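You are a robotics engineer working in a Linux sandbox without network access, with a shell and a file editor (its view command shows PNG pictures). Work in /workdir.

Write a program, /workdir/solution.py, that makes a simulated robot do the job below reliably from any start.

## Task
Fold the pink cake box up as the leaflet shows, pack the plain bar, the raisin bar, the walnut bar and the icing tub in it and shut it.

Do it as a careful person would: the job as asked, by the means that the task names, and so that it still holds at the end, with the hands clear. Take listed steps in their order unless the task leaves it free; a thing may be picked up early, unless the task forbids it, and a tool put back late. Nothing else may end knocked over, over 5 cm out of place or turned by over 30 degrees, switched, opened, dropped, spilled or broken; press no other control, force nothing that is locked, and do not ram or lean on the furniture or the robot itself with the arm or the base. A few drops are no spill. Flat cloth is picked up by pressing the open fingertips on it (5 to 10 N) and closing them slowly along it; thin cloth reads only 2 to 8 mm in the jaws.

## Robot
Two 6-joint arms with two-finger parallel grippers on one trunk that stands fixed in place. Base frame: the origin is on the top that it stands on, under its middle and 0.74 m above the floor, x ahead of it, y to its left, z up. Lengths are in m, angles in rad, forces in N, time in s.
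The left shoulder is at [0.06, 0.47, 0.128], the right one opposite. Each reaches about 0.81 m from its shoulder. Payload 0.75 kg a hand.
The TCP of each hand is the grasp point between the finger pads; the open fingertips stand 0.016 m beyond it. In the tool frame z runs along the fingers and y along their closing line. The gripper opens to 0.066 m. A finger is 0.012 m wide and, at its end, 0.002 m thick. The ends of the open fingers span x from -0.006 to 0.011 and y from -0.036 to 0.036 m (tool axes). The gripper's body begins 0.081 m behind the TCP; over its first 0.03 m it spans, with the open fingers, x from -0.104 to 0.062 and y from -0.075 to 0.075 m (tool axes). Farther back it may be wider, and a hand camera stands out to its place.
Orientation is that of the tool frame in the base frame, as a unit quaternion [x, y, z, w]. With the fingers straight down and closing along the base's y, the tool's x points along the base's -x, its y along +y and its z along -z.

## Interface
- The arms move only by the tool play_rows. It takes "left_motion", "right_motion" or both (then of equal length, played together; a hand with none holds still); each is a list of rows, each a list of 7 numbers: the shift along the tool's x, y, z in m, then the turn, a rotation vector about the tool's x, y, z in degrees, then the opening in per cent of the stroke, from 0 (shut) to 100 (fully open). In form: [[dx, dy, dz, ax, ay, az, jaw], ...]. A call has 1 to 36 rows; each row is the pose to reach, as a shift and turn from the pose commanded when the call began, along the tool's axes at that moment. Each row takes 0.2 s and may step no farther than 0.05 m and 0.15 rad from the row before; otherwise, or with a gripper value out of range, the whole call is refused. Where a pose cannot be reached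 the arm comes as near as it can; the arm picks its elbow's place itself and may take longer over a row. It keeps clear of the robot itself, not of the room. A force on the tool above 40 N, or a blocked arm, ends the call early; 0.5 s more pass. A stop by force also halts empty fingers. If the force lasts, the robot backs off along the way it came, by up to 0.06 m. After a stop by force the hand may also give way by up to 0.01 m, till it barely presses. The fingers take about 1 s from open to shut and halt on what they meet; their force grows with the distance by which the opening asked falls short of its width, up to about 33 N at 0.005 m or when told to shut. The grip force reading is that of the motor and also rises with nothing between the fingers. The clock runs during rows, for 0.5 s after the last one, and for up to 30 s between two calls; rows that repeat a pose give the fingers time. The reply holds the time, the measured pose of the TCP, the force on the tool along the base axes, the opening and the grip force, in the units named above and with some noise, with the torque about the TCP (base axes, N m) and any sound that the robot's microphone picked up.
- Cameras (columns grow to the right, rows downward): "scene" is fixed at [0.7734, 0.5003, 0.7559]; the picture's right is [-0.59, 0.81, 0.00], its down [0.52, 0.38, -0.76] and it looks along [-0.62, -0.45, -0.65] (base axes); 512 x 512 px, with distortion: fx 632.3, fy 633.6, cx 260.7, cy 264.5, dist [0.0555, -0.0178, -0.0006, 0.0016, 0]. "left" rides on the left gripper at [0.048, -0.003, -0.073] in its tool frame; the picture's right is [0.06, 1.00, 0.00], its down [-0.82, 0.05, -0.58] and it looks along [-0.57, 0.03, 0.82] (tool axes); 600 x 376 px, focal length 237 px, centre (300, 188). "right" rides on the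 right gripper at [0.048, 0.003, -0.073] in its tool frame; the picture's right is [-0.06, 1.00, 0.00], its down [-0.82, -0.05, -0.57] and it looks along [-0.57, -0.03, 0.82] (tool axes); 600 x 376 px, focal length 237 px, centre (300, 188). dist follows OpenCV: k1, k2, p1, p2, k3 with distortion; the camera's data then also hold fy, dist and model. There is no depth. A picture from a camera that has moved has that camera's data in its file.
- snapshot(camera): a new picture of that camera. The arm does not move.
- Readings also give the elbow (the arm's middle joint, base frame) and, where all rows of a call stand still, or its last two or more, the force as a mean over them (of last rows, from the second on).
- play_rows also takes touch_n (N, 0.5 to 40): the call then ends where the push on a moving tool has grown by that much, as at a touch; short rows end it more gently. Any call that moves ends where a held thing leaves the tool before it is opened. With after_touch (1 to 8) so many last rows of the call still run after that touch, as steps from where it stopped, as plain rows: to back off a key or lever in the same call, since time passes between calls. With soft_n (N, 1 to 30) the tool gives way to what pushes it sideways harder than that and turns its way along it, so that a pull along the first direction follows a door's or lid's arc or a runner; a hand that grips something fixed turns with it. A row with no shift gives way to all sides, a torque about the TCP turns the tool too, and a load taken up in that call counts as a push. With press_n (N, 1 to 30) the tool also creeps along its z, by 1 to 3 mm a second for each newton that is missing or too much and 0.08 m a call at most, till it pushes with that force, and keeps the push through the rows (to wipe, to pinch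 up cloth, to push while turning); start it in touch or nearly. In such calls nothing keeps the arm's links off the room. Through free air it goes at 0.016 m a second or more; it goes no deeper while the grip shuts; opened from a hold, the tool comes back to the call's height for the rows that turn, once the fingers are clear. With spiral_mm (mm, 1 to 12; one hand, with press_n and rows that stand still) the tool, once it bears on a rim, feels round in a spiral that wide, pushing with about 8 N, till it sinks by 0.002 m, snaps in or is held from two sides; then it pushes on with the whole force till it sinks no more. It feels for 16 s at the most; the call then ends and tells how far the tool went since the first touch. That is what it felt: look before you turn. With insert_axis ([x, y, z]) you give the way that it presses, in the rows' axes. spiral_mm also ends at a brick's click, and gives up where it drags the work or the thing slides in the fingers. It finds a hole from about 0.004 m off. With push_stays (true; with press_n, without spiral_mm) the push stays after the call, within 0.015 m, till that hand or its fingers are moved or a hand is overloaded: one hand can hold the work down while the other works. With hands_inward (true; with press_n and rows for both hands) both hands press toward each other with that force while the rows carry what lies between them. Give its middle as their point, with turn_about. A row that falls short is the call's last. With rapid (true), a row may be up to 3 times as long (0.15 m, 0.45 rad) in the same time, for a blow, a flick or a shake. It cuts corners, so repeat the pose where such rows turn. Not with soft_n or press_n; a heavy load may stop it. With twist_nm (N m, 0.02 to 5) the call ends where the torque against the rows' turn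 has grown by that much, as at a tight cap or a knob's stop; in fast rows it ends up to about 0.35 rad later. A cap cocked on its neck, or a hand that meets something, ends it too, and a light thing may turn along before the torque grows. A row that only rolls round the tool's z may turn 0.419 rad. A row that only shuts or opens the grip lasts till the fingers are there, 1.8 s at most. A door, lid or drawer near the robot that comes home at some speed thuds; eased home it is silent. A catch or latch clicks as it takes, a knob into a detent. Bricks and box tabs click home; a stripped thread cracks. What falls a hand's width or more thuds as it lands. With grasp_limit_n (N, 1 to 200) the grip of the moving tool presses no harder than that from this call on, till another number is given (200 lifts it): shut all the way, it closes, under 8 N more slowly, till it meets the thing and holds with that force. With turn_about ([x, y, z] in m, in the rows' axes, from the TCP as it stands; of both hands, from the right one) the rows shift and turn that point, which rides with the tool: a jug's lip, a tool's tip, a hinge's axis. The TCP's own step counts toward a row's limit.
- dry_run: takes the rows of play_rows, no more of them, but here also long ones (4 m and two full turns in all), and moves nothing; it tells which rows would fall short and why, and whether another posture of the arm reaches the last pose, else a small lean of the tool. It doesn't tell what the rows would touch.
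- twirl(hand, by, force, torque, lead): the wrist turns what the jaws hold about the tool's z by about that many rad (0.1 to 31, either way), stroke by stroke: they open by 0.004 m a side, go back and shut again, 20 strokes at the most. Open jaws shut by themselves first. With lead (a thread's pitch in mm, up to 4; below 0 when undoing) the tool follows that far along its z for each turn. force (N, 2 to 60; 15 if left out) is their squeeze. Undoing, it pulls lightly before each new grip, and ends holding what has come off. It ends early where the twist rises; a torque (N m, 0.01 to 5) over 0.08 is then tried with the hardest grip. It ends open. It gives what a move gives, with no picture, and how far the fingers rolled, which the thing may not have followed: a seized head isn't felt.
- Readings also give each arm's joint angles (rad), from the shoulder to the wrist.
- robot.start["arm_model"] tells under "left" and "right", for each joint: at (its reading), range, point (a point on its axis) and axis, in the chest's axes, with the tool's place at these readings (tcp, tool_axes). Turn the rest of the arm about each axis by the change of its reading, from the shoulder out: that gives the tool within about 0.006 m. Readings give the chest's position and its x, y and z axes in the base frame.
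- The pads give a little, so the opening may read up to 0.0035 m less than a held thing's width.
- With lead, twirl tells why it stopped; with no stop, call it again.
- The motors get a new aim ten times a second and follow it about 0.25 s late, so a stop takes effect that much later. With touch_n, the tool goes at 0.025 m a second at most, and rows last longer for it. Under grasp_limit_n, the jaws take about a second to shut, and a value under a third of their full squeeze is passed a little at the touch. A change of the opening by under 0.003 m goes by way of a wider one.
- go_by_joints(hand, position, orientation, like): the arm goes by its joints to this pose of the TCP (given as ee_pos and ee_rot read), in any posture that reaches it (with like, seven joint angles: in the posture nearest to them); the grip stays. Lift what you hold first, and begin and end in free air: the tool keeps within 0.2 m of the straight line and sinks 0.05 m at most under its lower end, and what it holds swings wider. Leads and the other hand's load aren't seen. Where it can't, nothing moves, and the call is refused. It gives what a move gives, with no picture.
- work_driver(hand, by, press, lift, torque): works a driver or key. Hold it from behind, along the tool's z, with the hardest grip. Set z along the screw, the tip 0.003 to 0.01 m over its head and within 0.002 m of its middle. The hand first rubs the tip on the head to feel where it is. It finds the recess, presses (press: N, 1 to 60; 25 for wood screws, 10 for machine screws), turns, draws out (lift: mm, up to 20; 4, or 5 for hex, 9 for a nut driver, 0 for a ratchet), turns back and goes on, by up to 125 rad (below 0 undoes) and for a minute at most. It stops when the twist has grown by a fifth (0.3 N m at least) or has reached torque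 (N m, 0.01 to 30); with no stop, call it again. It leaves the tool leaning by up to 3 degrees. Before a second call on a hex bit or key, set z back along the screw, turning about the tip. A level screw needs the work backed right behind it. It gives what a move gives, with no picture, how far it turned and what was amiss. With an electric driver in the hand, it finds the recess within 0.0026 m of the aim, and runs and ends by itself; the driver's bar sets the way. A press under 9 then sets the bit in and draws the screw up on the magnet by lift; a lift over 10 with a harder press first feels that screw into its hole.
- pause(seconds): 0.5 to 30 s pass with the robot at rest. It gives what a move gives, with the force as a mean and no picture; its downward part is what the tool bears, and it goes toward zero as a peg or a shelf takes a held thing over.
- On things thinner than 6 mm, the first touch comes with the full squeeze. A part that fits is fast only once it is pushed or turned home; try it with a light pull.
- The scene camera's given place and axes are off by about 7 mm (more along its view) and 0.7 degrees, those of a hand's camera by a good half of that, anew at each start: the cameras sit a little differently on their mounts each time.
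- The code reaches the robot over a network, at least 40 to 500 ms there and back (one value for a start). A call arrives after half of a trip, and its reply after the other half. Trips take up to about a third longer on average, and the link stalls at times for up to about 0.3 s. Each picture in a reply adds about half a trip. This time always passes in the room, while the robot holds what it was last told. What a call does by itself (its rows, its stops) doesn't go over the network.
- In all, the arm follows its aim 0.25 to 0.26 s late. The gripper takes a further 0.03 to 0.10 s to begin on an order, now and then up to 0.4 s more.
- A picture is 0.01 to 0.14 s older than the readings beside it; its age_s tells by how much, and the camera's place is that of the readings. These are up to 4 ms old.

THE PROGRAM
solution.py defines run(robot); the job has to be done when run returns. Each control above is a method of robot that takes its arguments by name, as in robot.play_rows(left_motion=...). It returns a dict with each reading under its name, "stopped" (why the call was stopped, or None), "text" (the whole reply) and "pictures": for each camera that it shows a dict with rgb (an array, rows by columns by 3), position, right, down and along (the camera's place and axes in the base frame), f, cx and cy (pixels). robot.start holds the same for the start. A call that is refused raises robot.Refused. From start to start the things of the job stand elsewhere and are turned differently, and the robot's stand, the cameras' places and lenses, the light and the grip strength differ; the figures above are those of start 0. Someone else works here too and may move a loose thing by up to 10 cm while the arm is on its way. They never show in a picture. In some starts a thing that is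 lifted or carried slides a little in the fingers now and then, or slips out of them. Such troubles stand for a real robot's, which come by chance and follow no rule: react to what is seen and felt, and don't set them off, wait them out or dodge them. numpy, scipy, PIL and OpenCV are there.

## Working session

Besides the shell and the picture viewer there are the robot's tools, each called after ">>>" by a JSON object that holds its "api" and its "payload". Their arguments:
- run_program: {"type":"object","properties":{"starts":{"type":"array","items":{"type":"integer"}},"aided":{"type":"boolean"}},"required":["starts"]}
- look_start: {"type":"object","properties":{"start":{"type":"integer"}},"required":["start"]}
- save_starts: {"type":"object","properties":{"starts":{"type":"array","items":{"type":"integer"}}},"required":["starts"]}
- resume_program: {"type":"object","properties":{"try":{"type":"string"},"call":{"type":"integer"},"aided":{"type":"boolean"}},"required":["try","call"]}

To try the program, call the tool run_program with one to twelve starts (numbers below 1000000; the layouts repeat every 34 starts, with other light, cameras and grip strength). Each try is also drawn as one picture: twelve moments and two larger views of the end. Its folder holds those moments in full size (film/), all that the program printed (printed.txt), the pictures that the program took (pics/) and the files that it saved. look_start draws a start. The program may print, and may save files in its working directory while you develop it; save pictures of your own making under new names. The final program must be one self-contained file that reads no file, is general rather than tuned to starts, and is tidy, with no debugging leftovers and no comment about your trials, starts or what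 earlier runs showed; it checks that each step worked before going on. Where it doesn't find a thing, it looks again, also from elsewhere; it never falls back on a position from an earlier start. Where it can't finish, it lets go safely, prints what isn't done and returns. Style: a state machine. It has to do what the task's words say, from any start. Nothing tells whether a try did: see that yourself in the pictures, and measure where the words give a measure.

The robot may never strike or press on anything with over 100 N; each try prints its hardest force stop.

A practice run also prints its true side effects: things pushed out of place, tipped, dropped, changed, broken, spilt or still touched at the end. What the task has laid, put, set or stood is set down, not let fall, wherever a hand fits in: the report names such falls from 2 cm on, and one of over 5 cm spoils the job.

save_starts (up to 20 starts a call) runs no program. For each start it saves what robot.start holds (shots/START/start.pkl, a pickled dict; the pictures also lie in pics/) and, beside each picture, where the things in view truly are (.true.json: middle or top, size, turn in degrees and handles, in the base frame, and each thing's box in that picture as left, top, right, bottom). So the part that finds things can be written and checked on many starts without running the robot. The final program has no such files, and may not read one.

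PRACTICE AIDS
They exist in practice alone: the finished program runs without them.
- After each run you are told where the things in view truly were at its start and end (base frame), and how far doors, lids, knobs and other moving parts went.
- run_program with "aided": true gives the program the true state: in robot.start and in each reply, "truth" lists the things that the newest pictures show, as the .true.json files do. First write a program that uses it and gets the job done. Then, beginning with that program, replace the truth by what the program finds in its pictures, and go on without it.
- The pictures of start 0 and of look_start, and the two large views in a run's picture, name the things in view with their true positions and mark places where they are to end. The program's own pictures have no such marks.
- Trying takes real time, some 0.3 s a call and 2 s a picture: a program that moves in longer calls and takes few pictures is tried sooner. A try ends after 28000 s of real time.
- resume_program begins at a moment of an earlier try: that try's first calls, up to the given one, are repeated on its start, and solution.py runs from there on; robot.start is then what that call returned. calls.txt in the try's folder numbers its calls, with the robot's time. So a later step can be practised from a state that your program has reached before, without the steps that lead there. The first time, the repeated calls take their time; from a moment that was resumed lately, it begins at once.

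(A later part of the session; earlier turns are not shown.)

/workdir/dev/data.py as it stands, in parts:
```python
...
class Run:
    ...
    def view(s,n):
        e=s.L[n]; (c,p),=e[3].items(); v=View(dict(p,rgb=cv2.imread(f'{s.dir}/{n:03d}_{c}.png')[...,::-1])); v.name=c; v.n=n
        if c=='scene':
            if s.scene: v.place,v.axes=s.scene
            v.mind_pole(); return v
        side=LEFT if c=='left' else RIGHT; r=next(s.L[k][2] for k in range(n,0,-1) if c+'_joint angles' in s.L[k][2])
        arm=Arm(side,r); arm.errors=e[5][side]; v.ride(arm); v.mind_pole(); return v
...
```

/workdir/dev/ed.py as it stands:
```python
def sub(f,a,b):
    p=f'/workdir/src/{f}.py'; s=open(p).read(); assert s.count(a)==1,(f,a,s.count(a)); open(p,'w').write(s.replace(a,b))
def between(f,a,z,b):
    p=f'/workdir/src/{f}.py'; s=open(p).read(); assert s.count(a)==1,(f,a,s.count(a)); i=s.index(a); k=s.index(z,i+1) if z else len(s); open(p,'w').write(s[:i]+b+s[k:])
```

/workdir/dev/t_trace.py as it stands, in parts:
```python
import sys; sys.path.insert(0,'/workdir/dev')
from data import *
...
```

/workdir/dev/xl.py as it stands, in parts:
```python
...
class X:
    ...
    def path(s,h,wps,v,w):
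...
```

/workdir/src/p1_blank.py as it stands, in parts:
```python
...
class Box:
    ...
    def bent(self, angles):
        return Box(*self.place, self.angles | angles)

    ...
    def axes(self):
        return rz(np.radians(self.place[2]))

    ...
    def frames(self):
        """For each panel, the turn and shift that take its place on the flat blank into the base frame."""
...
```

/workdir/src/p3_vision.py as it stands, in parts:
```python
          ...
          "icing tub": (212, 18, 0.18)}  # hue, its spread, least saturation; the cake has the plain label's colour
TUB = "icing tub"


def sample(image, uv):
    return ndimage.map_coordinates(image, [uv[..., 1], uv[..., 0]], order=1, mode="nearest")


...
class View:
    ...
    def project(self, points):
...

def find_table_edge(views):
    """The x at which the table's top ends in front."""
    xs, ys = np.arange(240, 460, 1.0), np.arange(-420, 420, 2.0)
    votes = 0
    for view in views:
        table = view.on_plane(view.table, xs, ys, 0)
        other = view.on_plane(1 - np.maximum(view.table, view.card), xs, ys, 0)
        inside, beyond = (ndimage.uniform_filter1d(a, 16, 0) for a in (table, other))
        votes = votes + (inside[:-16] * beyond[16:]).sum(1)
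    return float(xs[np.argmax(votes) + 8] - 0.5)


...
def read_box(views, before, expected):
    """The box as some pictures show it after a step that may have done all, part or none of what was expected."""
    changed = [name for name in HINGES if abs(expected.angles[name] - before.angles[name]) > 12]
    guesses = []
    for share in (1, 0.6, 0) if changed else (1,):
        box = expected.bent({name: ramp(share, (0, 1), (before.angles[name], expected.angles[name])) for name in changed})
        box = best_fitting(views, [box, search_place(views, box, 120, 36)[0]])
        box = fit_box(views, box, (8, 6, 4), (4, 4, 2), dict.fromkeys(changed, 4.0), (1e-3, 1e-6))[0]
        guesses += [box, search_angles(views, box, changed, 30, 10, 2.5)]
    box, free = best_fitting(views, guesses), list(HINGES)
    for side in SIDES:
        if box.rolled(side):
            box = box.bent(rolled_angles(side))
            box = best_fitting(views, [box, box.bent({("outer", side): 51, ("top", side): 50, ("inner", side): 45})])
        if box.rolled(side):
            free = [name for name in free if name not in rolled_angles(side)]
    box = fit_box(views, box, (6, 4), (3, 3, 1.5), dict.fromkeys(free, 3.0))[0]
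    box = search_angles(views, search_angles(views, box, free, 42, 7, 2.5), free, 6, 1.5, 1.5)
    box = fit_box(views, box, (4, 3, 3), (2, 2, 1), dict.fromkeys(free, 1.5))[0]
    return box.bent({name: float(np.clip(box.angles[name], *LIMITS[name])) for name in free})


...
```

```bash
cd /workdir; export OMP_NUM_THREADS=1 OPENBLAS_NUM_THREADS=1; python - <<'E'
import sys; sys.path.insert(0,'/workdir/dev')
from ed import *
sub('p3_vision','''def find_table_edge(views):''','''def trace_flaps(views, box, flaps):
    """Turn each of some flaps to where its cut edge shows most sharply; shadows mislead the shades, but not this."""
    slopes = [np.hypot(*np.gradient(np.log(view.light))).clip(0, 0.08) * view.clear for view in views]

    def sharpness(flap, angle):
        rim, (axes, shift) = RIMS[flap][0], box.bent({flap: angle}).frames()[flap]
        points = rim[np.abs(rim[:, 1] - PANELS[flap][1][1]) > 14] @ axes.T + shift
        return sum(sample(slope, view.project(points)).mean() for view, slope in zip(views, slopes))

    return box.bent({flap: max(box.angles[flap] + np.arange(-16, 33, 2), key=lambda angle: sharpness(flap, angle))
                     for flap in flaps})


def find_table_edge(views):''')
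sub('p3_vision','''dict.fromkeys(free, 1.5))[0]
''','''dict.fromkeys(free, 1.5))[0]
    box = trace_flaps(views, box, [name for name in free if name[0] in FLAPS and box.angles[name] > 45])
''')
sub('p3_vision','''TUB = "icing tub"
''','''TUB = "icing tub"
FLAPS = ("front ear", "back ear", "wing")
''')
E
time python dev/t_obs.py '046_start[0235]' '046_start1[09]' '046_start2[34]' 046_start7 | cut -c1-200
```

```text
_start0 114 for the front wall [-1.2  3.6  0.2] {}
_start0 141 old the front wall [-1.5  3.7  0.3] {}
_start0 275 oll the right wall [-1.4  4.9  0.7] {}
_start0 572 shut the lid [-2.4  2.1  0.8] {'wing+': '121/92', 'wing-': '122/89'}
_start2 119 for the front wall [-4.  -1.7 -0.5] {}
_start2 143 old the front wall [-3.8 -2.2 -0.4] {}
_start2 185 old the right ears [-4.  -1.9 -0.4] {}
_start2 229 fold the left ears [-3.5 -2.3  0.3] {}
_start2 403 fold the left wing [-3.6 -1.9  0. ] {}
_start2 430 pack the plain bar [-3.6 -1.9 -0. ] {}
_start2 457 ack the raisin bar [-3.8 -1.7  0. ] {}
_start2 478 ack the walnut bar [-3.7 -2.   0. ] {}
_start2 531 crease the tuck [-3.7 -1.3 -0.3] {}
_start2 569 shut the lid [-3.7 -1.9  0.3] {'wing+': '72/92', 'wing-': '121/91'}
_start3 59  for the back wall [ 1.2 -4.4 -0.1] {}
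_start3 112  for the back wall [ 1.7 -3.6  0.2] {}
_start3 142 fold the back wall [ 0.9 -3.7 -0.1] {}
_start3 162 for the front wall [ 0.7 -4.   0.1] {}
_start3 180 for the front wall [ 0.8 -4.7  0.1] {}
_start3 207 old the front wall [ 1.4 -3.8  0.2] {}
_start3 250 old the right ears [ 1.3 -4.2 -0.7] {}
_start3 293 fold the left ears [ 1.3 -4.  -0.4] {}
_start3 320 old the right ears [ 1.  -4.  -0.2] {}
_start3 337 for the side walls [ 1.3 -3.8  0.4] {}
_start3 371 oll the right wall [ 1.4 -3.6  0.3] {}
_start3 381 tch the right wall [ 1.3 -3.7  0.3] {}
_start3 427 tray to the things [ 2.5 -3.8 -0.4] {'wing-': '-30/-24'}
_start3 654 shut the lid [ 2.  -3.  -0.2] {'wing+': '121/91', 'wing-': '121/92'}
_start5 93  for the back wall [-4.6 -0.8  0. ] {}
_start5 151 for the front wall [-6.1  1.   0.4] {}
_start5 179 old the front wall [-6.4  0.6  0.5] {}
_start5 207 old the right ears [-4.3  0.3 -0.1] {}
_start5 249 old the right ears [-5.4  0.4  0. ] {}
_start5 295 fold the left ears [-4.6  0.7 -0.4] {}
_start5 330 oll the right wall [-4.1  0.8 -0.2] {}
_start5 341 for the side walls [-4.4  0.3  0.7] {}
_start5 373 roll the left wall [-4.5  1.3  0.1] {}
_start5 386 tray to the things [-5.3  0.  -0.2] {}
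_start5 417 old the right wing [-4.9  1.5 -0.3] {}
_start5 451 fold the left wing [-5.7  1.5  0.5] {}
_start5 483 pack the plain bar [-5.3  1.4 -0.4] {}
_start5 513 ack the raisin bar [-5.7  0.8  0.4] {}
_start5 528 ack the walnut bar [-5.5  0.6  0.3] {}
_start5 543 ack the walnut bar [-5.6  1.3  0.4] {}
_start5 561 ack the walnut bar [-5.6  1.   0.4] {}
_start5 613 pack the icing tub [-5.6  1.1  0.3] {}
_start5 641 crease the tuck [-5.9  1.1  0.1] {}
_start5 681 shut the lid [-5.8  0.  -0.3] {'wing+': '121/91', 'wing-': '122/92'}
start10 59  for the back wall [ 2.5 -3.7 -0.7] {}
start10 116 for the front wall [ 2.5 -4.8 -0.4] {}
start10 142 old the front wall [ 2.9 -4.9 -0.6] {}
start10 185 old the right ears [ 2.7 -5.2  0. ] {}
start10 231 fold the left ears [ 3.5 -4.4 -0.7] {}
start10 271 oll the right wall [ 2.8 -4.9 -0. ] {}
start10 308 roll the left wall [ 3.5 -5.1 -0.4] {}
start10 320 tray to the things [ 5.  -4.5  0.1] {}
start10 351 old the right wing [ 4.6 -4.9 -0.3] {}
start10 384 fold the left wing [ 4.9 -4.5 -0.3] {}
start10 405 pack the plain bar [ 4.5 -3.5 -0.5] {}
start10 428 ack the raisin bar [ 4.3 -4.4 -0.5] {}
start10 454 ack the walnut bar [ 4.4 -4.3 -0.6] {}
start10 477 pack the icing tub [ 4.7 -4.1 -0.7] {}
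start10 504 crease the tuck [ 4.7 -4.5  0. ] {}
start10 540 shut the lid [ 3.7 -4.6 -0.3] {'wing+': '71/93', 'wing-': '61/93'}
start19 56  for the back wall [-3.9 -3.  -0.3] {'be+': '-7/0'}
start19 73  for the back wall [-5.1 -2.7  0.3] {'be+': '-7/0'}
start19 89  for the back wall [-4.3 -2.3  0.3] {'be+': '-7/0'}
start19 183 fold the back wall [-4.1 -1.2 -0.5] {}
start19 201 for the front wall [-5.  -2.  -0.2] {}
start19 231 old the front wall [-6.  -2.2 -0. ] {}
start19 272 old the right ears [-5.4 -2.8  0.1] {}
start19 315 fold the left ears [-4.6 -2.3  0.1] {}
start19 361 oll the right wall [-3.8 -1.8  0.4] {}
start19 395 roll the left wall [-3.9 -2.4  0.1] {}
start19 408 tray to the things [-5.1 -1.9 -0.5] {}
start19 441 old the right wing [-5.2 -1.7  0.4] {}
start19 470 fold the left wing [-5.  -2.   0.3] {}
start19 496 pack the plain bar [-5.5 -1.9  0.1] {}
start19 518 ack the raisin bar [-4.4 -1.6  0.3] {}
start19 537 ack the walnut bar [-4.3 -2.   0.2] {'tuck': '8/1'}
start19 566 ack the walnut bar [-4.4 -1.9  0.3] {}
start19 590 pack the icing tub [-4.8 -1.7  0.3] {}
start19 620 crease the tuck [-6.3 -2.2 -0.2] {}
start19 658 shut the lid [-5.7 -2.7 -0. ] {'wing+': '76/92', 'wing-': '64/93'}
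start23 55  for the back wall [-4.8 -3.  -0.1] {}
start23 92 fold the back wall [-5.  -1.7 -0.4] {}
start23 109 for the front wall [-6.3 -3.2 -0.1] {}
start23 139 old the front wall [-6.4 -4.  -0.5] {}
start23 180 old the right ears [-5.  -3.5  0.2] {}
start23 206 old the right ears [-4.9 -4.1  0.1] {}
start23 246 fold the left ears [-3.8 -2.5 -0.1] {}
start23 293 oll the right wall [-5.2 -1.9  0. ] {}
start23 327 roll the left wall [-4.1 -3.  -0.1] {}
start23 400 fold the left wing [-3.6 -2.8 -0.2] {}
start23 421 pack the plain bar [-3.6 -1.6 -0.5] {}
start23 443 ack the raisin bar [-4.2 -2.1  0.1] {}
start23 488 pack the icing tub [-3.7 -1.7 -0.4] {}
start23 516 crease the tuck [-4.6 -2.7 -0.1] {}
start23 554 shut the lid [-3.7 -3.8 -0.3] {'wing+': '71/92', 'wing-': '122/92'}
start24 68  for the back wall [-4.2  2.7 -0.1] {}
start24 83  for the back wall [-3.9  2.4  0.4] {}
start24 193 fold the back wall [-4.6  3.4  0.2] {}
start24 213 for the front wall [-5.   2.7  0. ] {}
start24 232 for the front wall [-4.3  2.9  0.3] {}
start24 261 old the front wall [-5.4  3.1 -0.2] {}
start24 302 old the right ears [-4.3  2.1  0.2] {}
start24 344 fold the left ears [-4.2  4.8 -0.4] {'wing+': '-8/-16'}
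start24 388 oll the right wall [-3.9  4.3  0.2] {}
start24 433 tray to the things [-4.3  1.6 -0. ] {'tuck': '10/-0'}
start24 464 old the right wing [-5.3  2.3 -0.3] {}
start24 495 fold the left wing [-6.8  2.2 -0.2] {}
start24 525 pack the plain bar [-7.5  2.8  0.4] {}
start24 549 ack the raisin bar [-7.   2.7 -0.3] {}
start24 572 ack the walnut bar [-7.2  2.9 -0.2] {}
start24 593 pack the icing tub [-6.7  2.  -0.4] {}
start24 622 crease the tuck [-7.4  3.1  0.2] {}
start24 663 shut the lid [-7.2  2.3  0.2] {'wing+': '70/93', 'wing-': '76/91'}
_start7 73  for the back wall [ 4.4 -1.2 -0.4] {}
_start7 111 fold the back wall [ 4.3 -1.5 -0.4] {}
_start7 128 for the front wall [ 3.8 -1.2  0.1] {}
_start7 145 for the front wall [ 3.8 -1.1 -0.5] {}
_start7 173 old the front wall [ 3.6 -1.7 -0.4] {}
_start7 259 fold the left ears [ 3.6 -1.2 -0.1] {}
_start7 276 for the side walls [ 4.2 -1.3  0.3] {}
_start7 313 oll the right wall [ 5.  -1.1  0.4] {}
_start7 349 roll the left wall [ 5.4 -0.8  0. ] {}
_start7 363 tray to the things [5.7 0.1 0.2] {}
_start7 396 old the right wing [ 3.7 -1.3 -0.5] {}
_start7 427 fold the left wing [ 4.2 -0.4  0.2] {}
_start7 450 pack the plain bar [ 5.3 -0.7 -0.2] {}
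_start7 473 ack the raisin bar [ 5.  -0.5 -0.2] {}
_start7 495 ack the walnut bar [ 5.1 -0.6  0.3] {}
_start7 515 pack the icing tub [ 5.  -0.4 -0.2] {}
_start7 543 crease the tuck [ 4.5 -0.3 -0.1] {}
_start7 581 shut the lid [ 4.6 -0.8 -0.2] {'wing+': '68/91', 'tuck': '94/85', 'wing-': '115/92'}
place mean [-1.7 -1.  -0. ] sd [3.8 2.5 0.3] time 3.405155084744317
back^:0.2±0.9 be:0.3±0.9 be^:0.5±0.0 fe:-0.5±1.5 fe^:0.5±0.0 front:1.9±1.3 front^:2.4±0.6 in:-0.1±1.3 in^:-0.4±1.0 lid:-0.1±1.1 lid^:-0.4±1.3 out:0.2±1.4 out^:0.5±0.0 top:-0.4±1.3 top^:1.1±1.0 tuck:-0
real	5m37.304s
user	10m2.010s
sys	0m0.957s
```

```bash
cd /workdir; ls; wc -l src/*.py; cat solution.py; cat dev/lib.py
```

```text
__pycache__
cal
dev
geo.py
pics
rect.py
runs
shots
solution.py
src
start0
v
  128 src/p0_math.py
  102 src/p1_blank.py
  244 src/p2_rig.py
  409 src/p3_vision.py
  145 src/p4_moves.py
  117 src/p5_sight.py
  402 src/p6_steps.py
  177 src/p7_machine.py
 1724 total
import sys,os
sys.path.insert(0,'/workdir/dev')
from lib import *
def run(robot):
    whole(robot,talk=True,budget=1900)
"""development: loads src/p*.py into one namespace"""
import glob,pickle,json,sys,os,time
for _f in sorted(glob.glob('/workdir/src/p[0-9]*.py')): exec(compile(open(_f).read(),_f,'exec'))
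np.set_printoptions(precision=1,suppress=True,linewidth=170)
def overlay(view,box,name=None,col=(255,255,0)):
    im=cv2.resize(np.ascontiguousarray(view.rgb[...,::-1]),None,fx=2,fy=2,interpolation=cv2.INTER_CUBIC)
    for P in box.outlines().values():
        for a,b in zip(P,np.roll(P,-1,0)):
            Q=a+(b-a)*np.linspace(0,1,12)[:,None]; Q=Q[(Q-view.place)@view.axes[:,2]>15]
            if len(Q)>1: cv2.polylines(im,[np.round((view.project(Q)*2+.5)*8).astype(np.int32)],False,col,1,cv2.LINE_AA,3)
    if name: cv2.imwrite(name,im)
    return im
TN={'front wall':'front','back wall':'back','lid':'lid','tuck flap':'tuck'}
for _n,_s in(('left',-1),('right',1)):
    for _a,_b in(('front ear','front ear'),('back ear','back ear'),('lid wing','wing'),('outer wall','outer'),('wall top','top'),('inner wall','inner')): TN[f'{_n} {_a}']=(_b,_s)
def sn(k): return k if isinstance(k,str) else {'front ear':'fe','back ear':'be','outer':'out','inner':'in'}.get(k[0],k[0])+'+-'[k[1]<0]
class Spy:
    """counts calls, keeps truth, saves the job's state for resuming"""
    def __init__(s,robot,resume=None):
        s.r=robot; s.start=robot.start; s.Refused=robot.Refused; s.n=0; s.T={}; s.states={}; s.log=[]; s.resume=resume; s.job=None; s.keep(robot.start)
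    only=None
    def keep(s,r):
        for t in r.get('truth') or []: s.T[t['name'].replace('pink cake box ','')]=dict(t,n=s.n)
    def __getattr__(s,name):
        def call(**kw):
            s.n+=1; r=getattr(s.r,name)(**kw); s.keep(r)
            if r.get('stopped'): print(f'  STOP[{s.n}]',r['stopped'][:110])
            for k in r:
                if 'out of reach' in k: print(f'  SHORT[{s.n}]',k[:5],str(r[k])[:120])
                if 'sound' in k or 'heard' in k: print(f'  SOUND[{s.n}]',k,r[k])
            if name=='snapshot':
                c=kw['camera']; cv2.imwrite(f'{s.n:03d}_{c}.png',r['pictures'][c]['rgb'][...,::-1])
            s.log.append((s.n,name,{k:v for k,v in r.items() if k not in('pictures','truth','text')},{c:{k:v for k,v in p.items() if k!='rgb'} for c,p in r.get('pictures',{}).items()},s.truebox() if s.T else None,{a.side:a.errors.copy() for a in s.job.arms.values()} if s.job else None,{k:dict(t) for k,t in s.T.items()} if name=='snapshot' else None,(s.job.box.place.copy(),dict(s.job.box.angles),s.job.state,s.job.edge) if s.job and s.job.box and name=='snapshot' else None))
            return r
        return call
    def attach(s,job):
        s.job=job
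        if s.resume:
            st=pickle.load(open(f'/workdir/runs/{s.resume[0]}/state{s.resume[1]}.pkl','rb')); s.n=s.resume[1]
            s.T={**st['T'],**{k:dict(v,n=s.n) for k,v in s.T.items()}}
            for side,d in st['arms'].items(): job.arms[side].__dict__.update(d)
            for k,v in st['job'].items(): setattr(job,k,v)
            job.box=Box(*st['box'][0],st['box'][1]); job.rig.scene_pose=st['scene']; job.packed={k:Thing(*t) for k,t in st.get('packed',{}).items()}
        return job
    def mark(s,tag='',quiet=False):
        j=s.job
        pickle.dump(dict(T=s.T,arms={k:dict(a.__dict__) for k,a in j.arms.items()},box=(j.box.place,j.box.angles),scene=j.rig.scene_pose,packed={k:tuple(t) for k,t in j.packed.items()},
            job={k:v for k,v in j.__dict__.items() if k not in('rig','arms','box','views','troubles','pics','marks','states','talk','packed','budget') and not callable(v)}),open(f'state{s.n}.pkl','wb'))
        pickle.dump(s.log,open('log.pkl','wb')); quiet or print(f'MARK {s.n} {tag}')
    def truebox(s):
        b=s.T['pink cake box']; return vec(b['centre'][0]*1000,b['centre'][1]*1000,wrap(b['yaw']-90,180)),{TN[k]:t['now'] for k,t in s.T.items() if k in TN},b['tilt'],b['centre'][2]*1000
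    def tr(s,tag='',every=False):
        p,A,tilt,z=s.truebox()
        print(f'[{s.n}] {tag} box{p}'+(f' tilt{tilt} z{z:.0f}' if tilt or z>1.5 else ''),' '.join(f"{sn(TN[k])}={t['now']:.0f}" for k,t in s.T.items() if k in TN and (t['n']==s.n or every and t['n']>=s.n-5) and abs(t['now'])>1.5 and (not s.only or sn(TN[k]).rstrip('+-') in s.only)))
    def st(s,arm,tag=''):
        b=s.job.box; p=b.axes.T@(arm.pose()[0]-b.at(0,0,0)); print(f'[{s.n}] {tag} {arm.name[0]} tip{p} F{b.axes.T@arm.force} w{arm.width:.0f}')
    def sync(s):
        p,A,_,_=s.truebox(); s.job.box=Box(*p,A); return s.job.box
class DevJob(Job):
    """vision drives; the truth is only logged"""
    off=np.zeros(3)
    def note(s,tag,*more):
        d=s.rig.robot
        if more and more[0] is None:
            print('==',tag,s.attempts[tag],f"t={s.rig.reply['clock']:.0f}",end=' ')
            if d.T:
                d.tr('',True); p,A,_,_=d.truebox(); fresh={TN[k] for k,t in d.T.items() if k in TN and t['n']>=d.n-5}
                print('   seen',s.box.place-s.off-p,' '.join(f'{sn(k)}={s.box.angles[k]:.0f}/{A[k]:.0f}' for k in fresh if abs(s.box.angles[k]-A[k])>5))
                if 'pack' in tag: items(d)
            else: print(f'[{d.n}]',s.box.place,' '.join(f'{sn(k)}={a:.0f}' for k,a in s.box.angles.items() if abs(a)>3))
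            d.mark('',True)
            if s.rig.reply['clock']>s.budget: raise Failed('dev budget')
            return
        more=[m for m in more if not isinstance(m,dict)]
        if more: print(tag,*more); return
        if s.pics: s.rig.look()
        if d.T and (s.pics or s.talk): d.tr('  '+tag)
        for a in s.arms.values():
            if s.talk and a.pose()[0][2]<170 and np.abs(a.q-s.seen.get(a.side,0)).max()>.006: d.st(a,'   '+tag*(not d.T))
            s.seen[a.side]=a.q
        if s.marks: d.mark('',True)
    pics=marks=talk=False; budget=1650; seen={}
    def survey(s):
        Job.survey(s); d=s.rig.robot
        if d.T: s.off=s.box.place-d.truebox()[0]; print('gauge',s.off,'edge',s.edge)
        d.mark('surveyed')
    def glance(s):
        Job.glance(s); d=s.rig.robot
        if d.T: print('   glance',s.box.place-s.off-d.truebox()[0])
    def told(s,tag,name,t):
        d=s.rig.robot; print(f'   [{d.n}] {tag}',t.place,f'h{t.heading:.0f} s{t.score:.2f}',('err',t.place-s.off*(1,1,0)-item(d,name)[0]) if name in d.T else '')
    def seek(s,name): t=Job.seek(s,name); s.told('seek',name,t); return t
    def spot(s,name,thing): t,off=Job.spot(s,name,thing); s.told('spot',name,t); return t,off
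    def in_box(s,name): t=Job.in_box(s,name); print('   in box',t); return t
def begin(robot,resume=None):
    d=Spy(robot,resume); j=d.attach(DevJob(d)); return d,j,j.rig,j.arms[LEFT],j.arms[RIGHT]
def item(d,name):
    t=d.T[name]; return vec(t['centre'][0]*1000,t['centre'][1]*1000,t['foot_top_z'][0]*1000),(-90 if 'tub' in name else wrap(t['yaw']+90,180)-90)
def items(d):
    b=Box(*d.truebox()[0])
    print('items',' | '.join(f"{n[:3]}{b.axes.T@(1000*vec(*d.T[n]['centre'])-b.at(0,0,0))} y{wrap(d.T[n]['yaw']-90-b.place[2],180):.0f} t{d.T[n]['tilt']}" for n in SLOTS if n in d.T and d.T[n]['n']>=d.n-5))
def whole(robot,resume=None,cls=None,**opts):
    """runs the machine; prints go to out.txt, only a digest to the reply"""
    import traceback,contextlib
    with open('out.txt','w',buffering=1) as f, contextlib.redirect_stdout(f):
        d=Spy(robot,resume); j=d.attach((cls or DevJob)(d)); j.__dict__.update(opts); t0=time.time()
        try:
            if resume: j.observe(j.box,j.box)
            j.run(); end='END'
        except Exception as e: end='FAILED '+repr(e); traceback.print_exc(file=f)
        j.box and d.mark('end')
    print(end,j.state,{k:v for k,v in j.attempts.items() if v>1},f"t={j.rig.reply['clock']:.0f} real {time.time()-t0:.0f}s")
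```

```bash
cd /workdir; cat src/p0_math.py src/p1_blank.py src/p2_rig.py
```

```text
"""Fold the pink cake box, pack it and shut it.

Lengths are in mm, hinge and tool angles in degrees, joint angles in rad. A side is +1 (left) or -1 (right).
The box frame lies in the middle of the box's floor, x toward the front wall, y toward the left wall.
"""
import re
from collections import Counter, namedtuple
from contextlib import contextmanager, suppress

import cv2
import numpy as np
from scipy import ndimage
from scipy.optimize import least_squares
from scipy.spatial.transform import Rotation

LEFT, RIGHT = 1, -1
SIDES = (RIGHT, LEFT)
UP = np.array([0.0, 0.0, 1.0])


class Setback(Exception):
    """An attempt went wrong; it may be made again."""


class Stopped(Setback):
    """The robot ended a move early."""


class Failed(Exception):
    """A step cannot be finished."""


# ---------------------------------------------------------------- geometry

def vec(*values):
    return np.array(values, float)


def unit(v):
    return v / (np.linalg.norm(v, axis=-1, keepdims=True) + 1e-12)


def turn(rotvec):
    return cv2.Rodrigues(np.asarray(rotvec, float))[0]


def turn_of(matrix):
    return Rotation.from_matrix(matrix).as_rotvec()


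def rx(a):
    c, s = np.cos(a), np.sin(a)
    return np.array([[1, 0, 0], [0, c, -s], [0, s, c]])


def ry(a):
    c, s = np.cos(a), np.sin(a)
    return np.array([[c, 0, s], [0, 1, 0], [-s, 0, c]])


def rz(a):
    c, s = np.cos(a), np.sin(a)
    return np.array([[c, -s, 0], [s, c, 0], [0, 0, 1]])


def sin(degrees):
    return np.sin(np.radians(degrees))


def cos(degrees):
    return np.cos(np.radians(degrees))


def ramp(x, xs, ys):
    return float(np.interp(x, xs, ys))


def wrap(angle, period=360.0):
    return (angle + period / 2) % period - period / 2


# ---------------------------------------------------------------- the arms' kinematics

TOOL_AXES = np.array([[0, 0, 1.0], [0, 1, 0], [-1, 0, 0]])
UPPER_ARM, ELBOW_OFFSET, FOREARM, HAND, FINGERTIP = 300.0, 60.0, 300.0, 199.7, 16.0
JOINT_RANGE = np.array([[-3.05, 3.05], [-1.81, 1.22], [0.04, 3.1], [-3.05, 3.05], [-1.83, 2.19], [-3.05, 3.05]])
STROKE = 66.0


def tool(heading, pitch, roll=0.0):
    """The fingers point along a heading, pitch below level; with no roll the jaws close level, camera beneath."""
    return rz(np.radians(heading)) @ ry(np.radians(pitch)) @ TOOL_AXES @ rz(np.radians(roll))


def chain(side, q):
    """Axes and places of the six joints, and the pose of the fingertips."""
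    shoulder = vec(60, 470 * side, 128)
    waist = rz(-side * q[0])
    elbow = shoulder + waist @ ry(q[1]) @ vec(ELBOW_OFFSET, 0, UPPER_ARM)
    forearm = waist @ ry(q[1] + q[2] - np.pi / 2) @ rx(-side * q[3])
    wrist = elbow + forearm[:, 0] * FOREARM
    hand = forearm @ ry(q[4]) @ rx(-side * q[5]) @ TOOL_AXES
    axes = np.array([-side * UP, waist[:, 1], waist[:, 1], -side * forearm[:, 0], forearm[:, 1], -side * hand[:, 2]])
    places = np.array([shoulder, shoulder, elbow, wrist, wrist, wrist])
    return axes, places, wrist + hand[:, 2] * (HAND + FINGERTIP), hand


def forward(side, q):
    return chain(side, q)[2:]


def inverse(side, tip, hand, near):
    """The joint angles nearest to near that put the fingertips at a pose."""
    wrist = tip - hand[:, 2] * (HAND + FINGERTIP) - vec(60, 470 * side, 128)
    upper, bend = np.hypot(UPPER_ARM, ELBOW_OFFSET), np.arctan2(ELBOW_OFFSET, UPPER_ARM)
    reach = np.linalg.norm(wrist)
    if reach > upper + FOREARM - 0.5:
        raise Setback("a pose is out of reach")
    heading = np.arctan2(wrist[1], wrist[0])
    lift = np.arccos((upper ** 2 + reach ** 2 - FOREARM ** 2) / (2 * upper * reach))
    q1 = np.arctan2(np.hypot(*wrist[:2]), wrist[2]) - lift - bend
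    q2 = np.pi + bend - np.arccos((upper ** 2 + FOREARM ** 2 - reach ** 2) / (2 * upper * FOREARM))
    m = (rz(heading) @ ry(q1 + q2 - np.pi / 2)).T @ hand @ TOOL_AXES.T
    options = [vec(-side * heading, q1, q2, -side * np.arctan2(g * m[1, 0], -g * m[2, 0]),
                   g * np.arccos(np.clip(m[0, 0], -1, 1)), -side * np.arctan2(g * m[0, 1], g * m[0, 2]))
               for g in (1, -1)]
    return min(options, key=lambda q: np.abs(wrap(q - near, 2 * np.pi))[3:] @ vec(1, 1, 0.3))


# ---------------------------------------------------------------- the blank

def blank_panels():
    """Each panel's parent, a point on its crease, the crease's axis and its outline, on the flat blank."""
    def across(*half):
        return list(half) + [(x, -y) for x, y in reversed(half)]

    panels = {
        "floor": (None, None, None, across((-61, 96), (61, 96))),
        "front": ("floor", (61, 0), (0, -1), across((61, 93.5), (117, 93.5), (117, 10), (110, 7), (107, 0.1))),
        "back": ("floor", (-61, 0), (0, 1), across((-118, 93.5), (-61, 93.5))),
        "lid": ("back", (-118, 0), (0, 1), across((-238, 88), (-118, 88))),
        "tuck": ("lid", (-238, 0), (0, 1), across((-289, 70), (-285, 79.5), (-276, 83.5), (-238, 83.5))),
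    }
    ear = [(63, 93.5), (115.5, 93.5), (113.5, 125), (100.5, 150), (66, 150), (63, 147)]
    wing = [(-119.5, 88), (-124.5, 101), (-137.5, 115), (-155, 127.5), (-171, 136), (-215, 136), (-231.5, 88)]
    for s in SIDES:
        for kind, parent, crease, outline in (
                ("front ear", "front", 93.5, ear),
                ("back ear", "back", 93.5, [(-x, y) for x, y in ear]),
                ("wing", "lid", 88, wing),
                ("outer", "floor", 96, [(-61, 96), (61, 96), (61, 153), (-61, 153)]),
                ("top", ("outer", s), 153, [(-59, 153), (59, 153), (59, 157.7), (-59, 157.7)]),
                ("inner", ("top", s), 157.7, [(-57.5, 157.7), (57.5, 157.7), (55.5, 213), (-55.5, 213)])):
            panels[kind, s] = (parent, (0, s * crease), (s, 0), [(x, s * y) for x, y in outline])
    return panels


def carried(hinge):
    """The panels that a crease moves."""
    return [hinge] + [panel for name in HINGES if PANELS[name][0] == hinge for panel in carried(name)]


def rolled_angles(side):
    return {(kind, side): 90.0 for kind in ("outer", "top", "inner", "front ear", "back ear")}


PANELS = blank_panels()
HINGES = [name for name in PANELS if name != "floor"]
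CARRIED = {name: carried(name) for name in HINGES}
NUMBERS = {name: number for number, name in enumerate(PANELS, 1)}
LIMITS = {name: {"front": (-8, 96), "back": (-4, 96), "lid": (-65, 105), "tuck": (-3, 115), "outer": (-4, 96),
                 "top": (-4, 100), "inner": (-4, 120), "wing": (-90, 125)}.get(name if isinstance(name, str) else name[0], (-50, 125))
          for name in HINGES}
HALF_CARD = 1.0


def rim_samples(outline, spacing=4.0):
    """Points along an outline, the outline's direction there, and points just inside it."""
    corners = np.array([(x, y, 0.0) for x, y in outline])
    points, ways = [], []
    for a, b in zip(corners, np.roll(corners, -1, 0)):
        count = int(np.linalg.norm(b - a) / spacing)
        points += [a + (b - a) * (k + 0.5) / count for k in range(count)]
        ways += [unit(b - a)] * count
    points = np.array(points)
    return points, np.array(ways), points + 4 * unit(corners.mean(0) - points)


RIMS = {name: rim_samples(panel[3]) for name, panel in PANELS.items()}


class Box:
    """Where the box lies and how far each crease is bent."""

    def __init__(self, x, y, yaw, angles=None):
        self.place = vec(x, y, yaw)
        self.angles = {name: 0.0 for name in HINGES} | (angles or {})

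    def bent(self, angles):
        return Box(*self.place, self.angles | angles)

    def rolled(self, side):
        """A side wall that is not rolled in springs half way back."""
        return self.angles["outer", side] > 72

    @property
    def axes(self):
        return rz(np.radians(self.place[2]))

    def at(self, *point):
        return self.axes @ vec(*point) + vec(*self.place[:2], 0)

    def own(self, point):
        """A point of the base frame in the box frame."""
        return (point - self.at(0, 0, 0)) @ self.axes

    def frames(self):
        """For each panel, the turn and shift that take its place on the flat blank into the base frame."""
        frames = {"floor": (self.axes, self.at(0, 0, HALF_CARD))}
        for name in HINGES:
            parent, crease, axis, _ = PANELS[name]
            axes, shift = frames[parent]
            bend, crease = turn(vec(*axis, 0) * np.radians(self.angles[name])), vec(*crease, 0)
            frames[name] = (axes @ bend, shift + axes @ (crease - bend @ crease))
        return frames

    def outlines(self):
        return {name: np.array([(x, y, 0.0) for x, y in PANELS[name][3]]) @ axes.T + shift
                for name, (axes, shift) in self.frames().items()}


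# ---------------------------------------------------------------- moving the arms

JOINT_FRICTION = vec(1.7, 12, 8, 2.7, 4, 2.7) / 1000
JOINT_STIFFNESS = vec(70, 170, 185, 100, 130, 9) * 1000
ROWS_PER_CALL = 36


def camera_mount(side):
    """Place and axes of a hand's camera in the frame of the fingertips."""
    along = unit(vec(-0.574, 0.034 * side, 0.818))
    right = vec(0.06 * side, 0.998, 0)
    right = unit(right - along * (right @ along))
    return vec(47.7, -2.7 * side, -73.2 - FINGERTIP), np.column_stack([right, np.cross(along, right), along])


def sag(side, q):
    """How far each joint's command lies beyond the joint when it only bears the arm."""
    axes, places, _, hand = chain(side, q)

    def rise(joint, arm):
        return np.cross(axes[joint], arm)[2]

    return vec(0, 44e-6 * rise(1, places[3] - places[1]), 23e-6 * rise(2, places[3] - places[2]),
               rise(3, 0.010 * hand[:, 2] - 0.0023 * hand[:, 0]), rise(4, 0.004 * hand[:, 2] - 0.001 * hand[:, 0]), 0)


def give(side, q, force):
    """How far each joint's command must lead for the fingertips to push with a force."""
    axes, places, tip, _ = chain(side, q)
    return np.cross(axes, tip - places) @ force / JOINT_STIFFNESS


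def stride(side, start, end):
    """The way between two postures, in rows of the greatest length."""
    (tip, hand), (new_tip, new_hand) = forward(side, start), forward(side, end)
    return max(np.linalg.norm(new_tip - tip) / 44, np.linalg.norm(turn_of(new_hand @ hand.T)) / 0.14)


class Arm:
    """One arm: its readings, their errors, and what it is believed to have been told."""

    def __init__(self, side, reading):
        self.side, self.name = side, "left" if side == LEFT else "right"
        self.errors = np.zeros(15)  # joint offsets, shift of the base, shift and turn of the camera
        self.way = np.zeros(6)  # the way each joint last went, -1 to 1
        self.jaw = STROKE
        self.read(reading)
        self.resync()

    def read(self, reading):
        self.q = np.delete(reading[self.name + "_joint angles"], 2)
        self.force = vec(*reading[self.name + "_force"])
        self.width = 1000 * reading[self.name + "_width"]

    def resync(self):
        """Take the arm as standing free where it is read."""
        self.aim = self.q.copy()
        self.told = self.q + sag(self.side, self.q) + JOINT_FRICTION * self.way

    def relocate(self, aim):
        """Take the command as lying elsewhere than was believed."""
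        self.aim, self.told = aim, self.told + aim - self.aim

    def pose(self, q=None, errors=None):
        """True pose of the fingertips."""
        errors = self.errors if errors is None else errors
        tip, hand = forward(self.side, (self.q if q is None else q) + errors[:6])
        return tip + errors[6:9], hand

    def camera(self, q, errors=None):
        errors = self.errors if errors is None else errors
        (tip, hand), (place, axes) = self.pose(q, errors), camera_mount(self.side)
        return tip + hand @ (place + errors[9:12]), hand @ turn(errors[12:15]) @ axes

    def joints(self, tip, hand, near=None):
        near = self.aim if near is None else near
        return inverse(self.side, tip - self.errors[6:9], hand, near) - self.errors[:6]

    def posture(self, tip, hand, wrist=1):
        """The joint angles for a pose with the wrist bent the usual way (1) or the other (-1)."""
        q = self.joints(tip, hand)
        return q if q[4] * wrist > 0 else self.joints(tip, hand, q * vec(1, 1, 1, 1, -1, 1) + vec(0, 0, 0, np.pi, 0, np.pi))

    def leaning(self, waypoint, force):
        """The waypoint to command so that the fingertips rest at this one while they push with a force."""
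        tip, hand, jaw = waypoint
        q = self.joints(tip, hand)
        return (*self.pose(q + give(self.side, q, force)), jaw)

    def line(self, waypoints, step=20.0, swing=7.0, after=None):
        """Rows along straight lines through (tip, hand, jaw) waypoints; None keeps a part as it is."""
        q, jaw = after[-1] if after else (self.aim, self.jaw)
        (tip, hand), rows = self.pose(q), []
        for waypoint in waypoints:
            new_tip, new_hand, new_jaw = (*waypoint, None, None)[:3]
            shift = np.zeros(3) if new_tip is None else new_tip - tip
            twist = np.zeros(3) if new_hand is None else turn_of(new_hand @ hand.T)
            opening = 0.0 if new_jaw is None else new_jaw - jaw
            count = int(max(np.linalg.norm(shift) / step, np.degrees(np.linalg.norm(twist)) / swing,
                            abs(opening) / 13) + 0.999) or 1
            for k in np.arange(1, count + 1) / count:
                q = self.joints(tip + shift * k, turn(twist * k) @ hand, q)
                rows.append((q, jaw + opening * k))
            tip, hand, jaw = tip + shift, turn(twist) @ hand, jaw + opening
        return rows

    def still(self, count):
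        return [(self.aim, self.jaw)] * count

    def sweep(self, goal, jaw=None):
        """Rows straight through the joints to a posture."""
        postures = np.linspace(self.aim, goal, 13)
        count = int(15 * max(stride(self.side, a, b) for a, b in zip(postures, postures[1:]))) + 1
        return [(self.aim + (goal - self.aim) * (k + 1) / count, self.jaw if jaw is None else jaw)
                for k in range(count)]

    def command(self, rows):
        """The commands for rows, led by what sag and friction will take away and cut to the length of a step."""
        commands = []
        for q, jaw in rows:
            if (q < JOINT_RANGE[:, 0]).any() or (q > JOINT_RANGE[:, 1]).any():
                raise Setback(f"a pose is beyond the joints of the {self.name} arm")
            self.way = np.clip(self.way + (q - self.aim) / (0.001 + 0.5 * JOINT_FRICTION), -1, 1)
            told = q + sag(self.side, q) + JOINT_FRICTION * self.way
            count = int(stride(self.side, self.told, told)) + 1
            commands += [(self.told + (told - self.told) * (k + 1) / count, jaw) for k in range(count)]
            self.aim, self.jaw, self.told = q, jaw, told
        return commands

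    def encode(self, start, commands):
        """Commands as the robot takes them: shifts and turns from the command at the start."""
        tip, hand = forward(self.side, start)
        motion = []
        for told, jaw in commands:
            new_tip, new_hand = forward(self.side, told)
            shift = hand.T @ (new_tip - tip - (new_hand[:, 2] - hand[:, 2]) * FINGERTIP) / 1000
            motion.append([*map(float, shift), *map(float, np.degrees(turn_of(hand.T @ new_hand))),
                           float(np.clip(100 * jaw / STROKE, 0, 100))])
        return motion


class Rig:
    """Both arms and the cameras."""

    def __init__(self, robot):
        self.robot = robot
        self.arms = {side: Arm(side, robot.start) for side in SIDES}
        self.scene_pose = None
        self.reply = robot.start
        self.clicks = 0
        self.holder = None  # the arm that pins the card, and its force
        self.laden = False

    def take(self, reply):
        self.reply = reply
        self.clicks += str(reply.get("heard")).count("click")
        for arm in self.arms.values():
            arm.read(reply)

    def play(self, rows, free=True, **options):
        """Play rows of one arm or both; free tells that the hands end touching nothing.

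        Card that springs from between the fingers ends a call too; the rest of the rows is then played on.
        """
        commands = {arm: [(arm.told, arm.jaw)] + arm.command(own) for arm, own in rows.items()}
        length = max(map(len, commands.values()))
        commands = {arm: own + own[-1:] * (length - len(own)) for arm, own in commands.items()}
        for last in range(0, length - 1, ROWS_PER_CALL):
            motions = {arm.name + "_motion": arm.encode(own[last][0], own[last + 1:last + 1 + ROWS_PER_CALL])
                       for arm, own in commands.items()}
            self.take(self.robot.play_rows(**motions, **options))
            if self.reply["stopped"]:
                break
        stopped = self.reply["stopped"]
        if free or stopped:
            for arm in rows:
                arm.resync()
        if stopped and (self.laden or "left the tool" not in stopped):
            raise Stopped(stopped)
        if stopped:
            row = last + int(re.search(r"\d+|$", stopped)[0] or 1)
            if self.holder and self.holder[0] not in rows:
                self.pin(*self.holder)
            self.play({arm: own[min(row, len(own)) - 1:] for arm, own in rows.items()}, free, **options)

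    def move(self, arm, *waypoints, step=20.0, swing=7.0, free=True, **options):
        self.play({arm: arm.line(waypoints, step, swing)}, free, **options)

    def settle(self, arm, tip, hand, tolerance=1.5):
        """Take out what a move through free air has left undone."""
        for _ in range(3):
            now_tip, now_hand = arm.pose()
            if np.linalg.norm(now_tip - tip) < tolerance and np.linalg.norm(turn_of(hand @ now_hand.T)) < 0.02:
                break
            self.move(arm, (tip, hand), (None,))
        if np.linalg.norm(arm.pose()[0] - tip) > 7:
            raise Setback(f"the {arm.name} hand does not get to its place")

    def reach(self, arm, *waypoints, **options):
        self.move(arm, *waypoints, **options)
        self.settle(arm, *waypoints[-1][:2])

    def swing(self, arm, goal, jaw=None):
        """Go to a posture straight through the joints."""
        if goal[4] * arm.q[4] < 0:
            tip, hand = forward(arm.side, goal)
            self.take(self.robot.go_by_joints(
                hand=arm.name, position=list(map(float, (tip - hand[:, 2] * FINGERTIP) / 1000)),
                orientation=list(map(float, Rotation.from_matrix(hand).as_quat())),
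                like=list(map(float, np.insert(goal, 2, 0.0)))))
            arm.resync()
        self.play({arm: arm.sweep(goal, jaw)})

    def press(self, rows, force):
        """Play rows while pressing down on what lies just below the fingertips."""
        down = unit(sum(forward(arm.side, arm.told)[1].T @ -UP for arm in rows))
        self.play(rows, False, press_n=force, insert_axis=list(map(float, down)))
        for arm in rows:
            (tip, hand), sunk = arm.pose(arm.aim), arm.pose(arm.q + give(arm.side, arm.q, -force * UP))[0]
            arm.relocate(arm.joints(vec(tip[0], tip[1], sunk[2]), hand))

    def pin(self, arm, force):
        """Press straight down on what lies just below the fingertips, and keep pressing."""
        tip, hand = forward(arm.side, arm.told)
        way = unit(forward(arm.side, arm.told + give(arm.side, arm.told, -UP))[0] - tip)
        self.play({arm: arm.still(12)}, False, press_n=float(force * -way[2]), push_stays=True,
                  insert_axis=list(map(float, hand.T @ way)))
        arm.relocate(arm.q + give(arm.side, arm.q, -force * UP))

    def pause(self, seconds):
        self.take(self.robot.pause(seconds=seconds))

    def look(self, arm=None):
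        """A new picture of a hand's camera, or of the scene camera."""
        name = arm.name if arm else "scene"
        view = View(self.robot.snapshot(camera=name)["pictures"][name])
        if arm:
            view.ride(arm)
        elif self.scene_pose:
            view.place, view.axes = self.scene_pose
        view.mind_pole()
        return view
```

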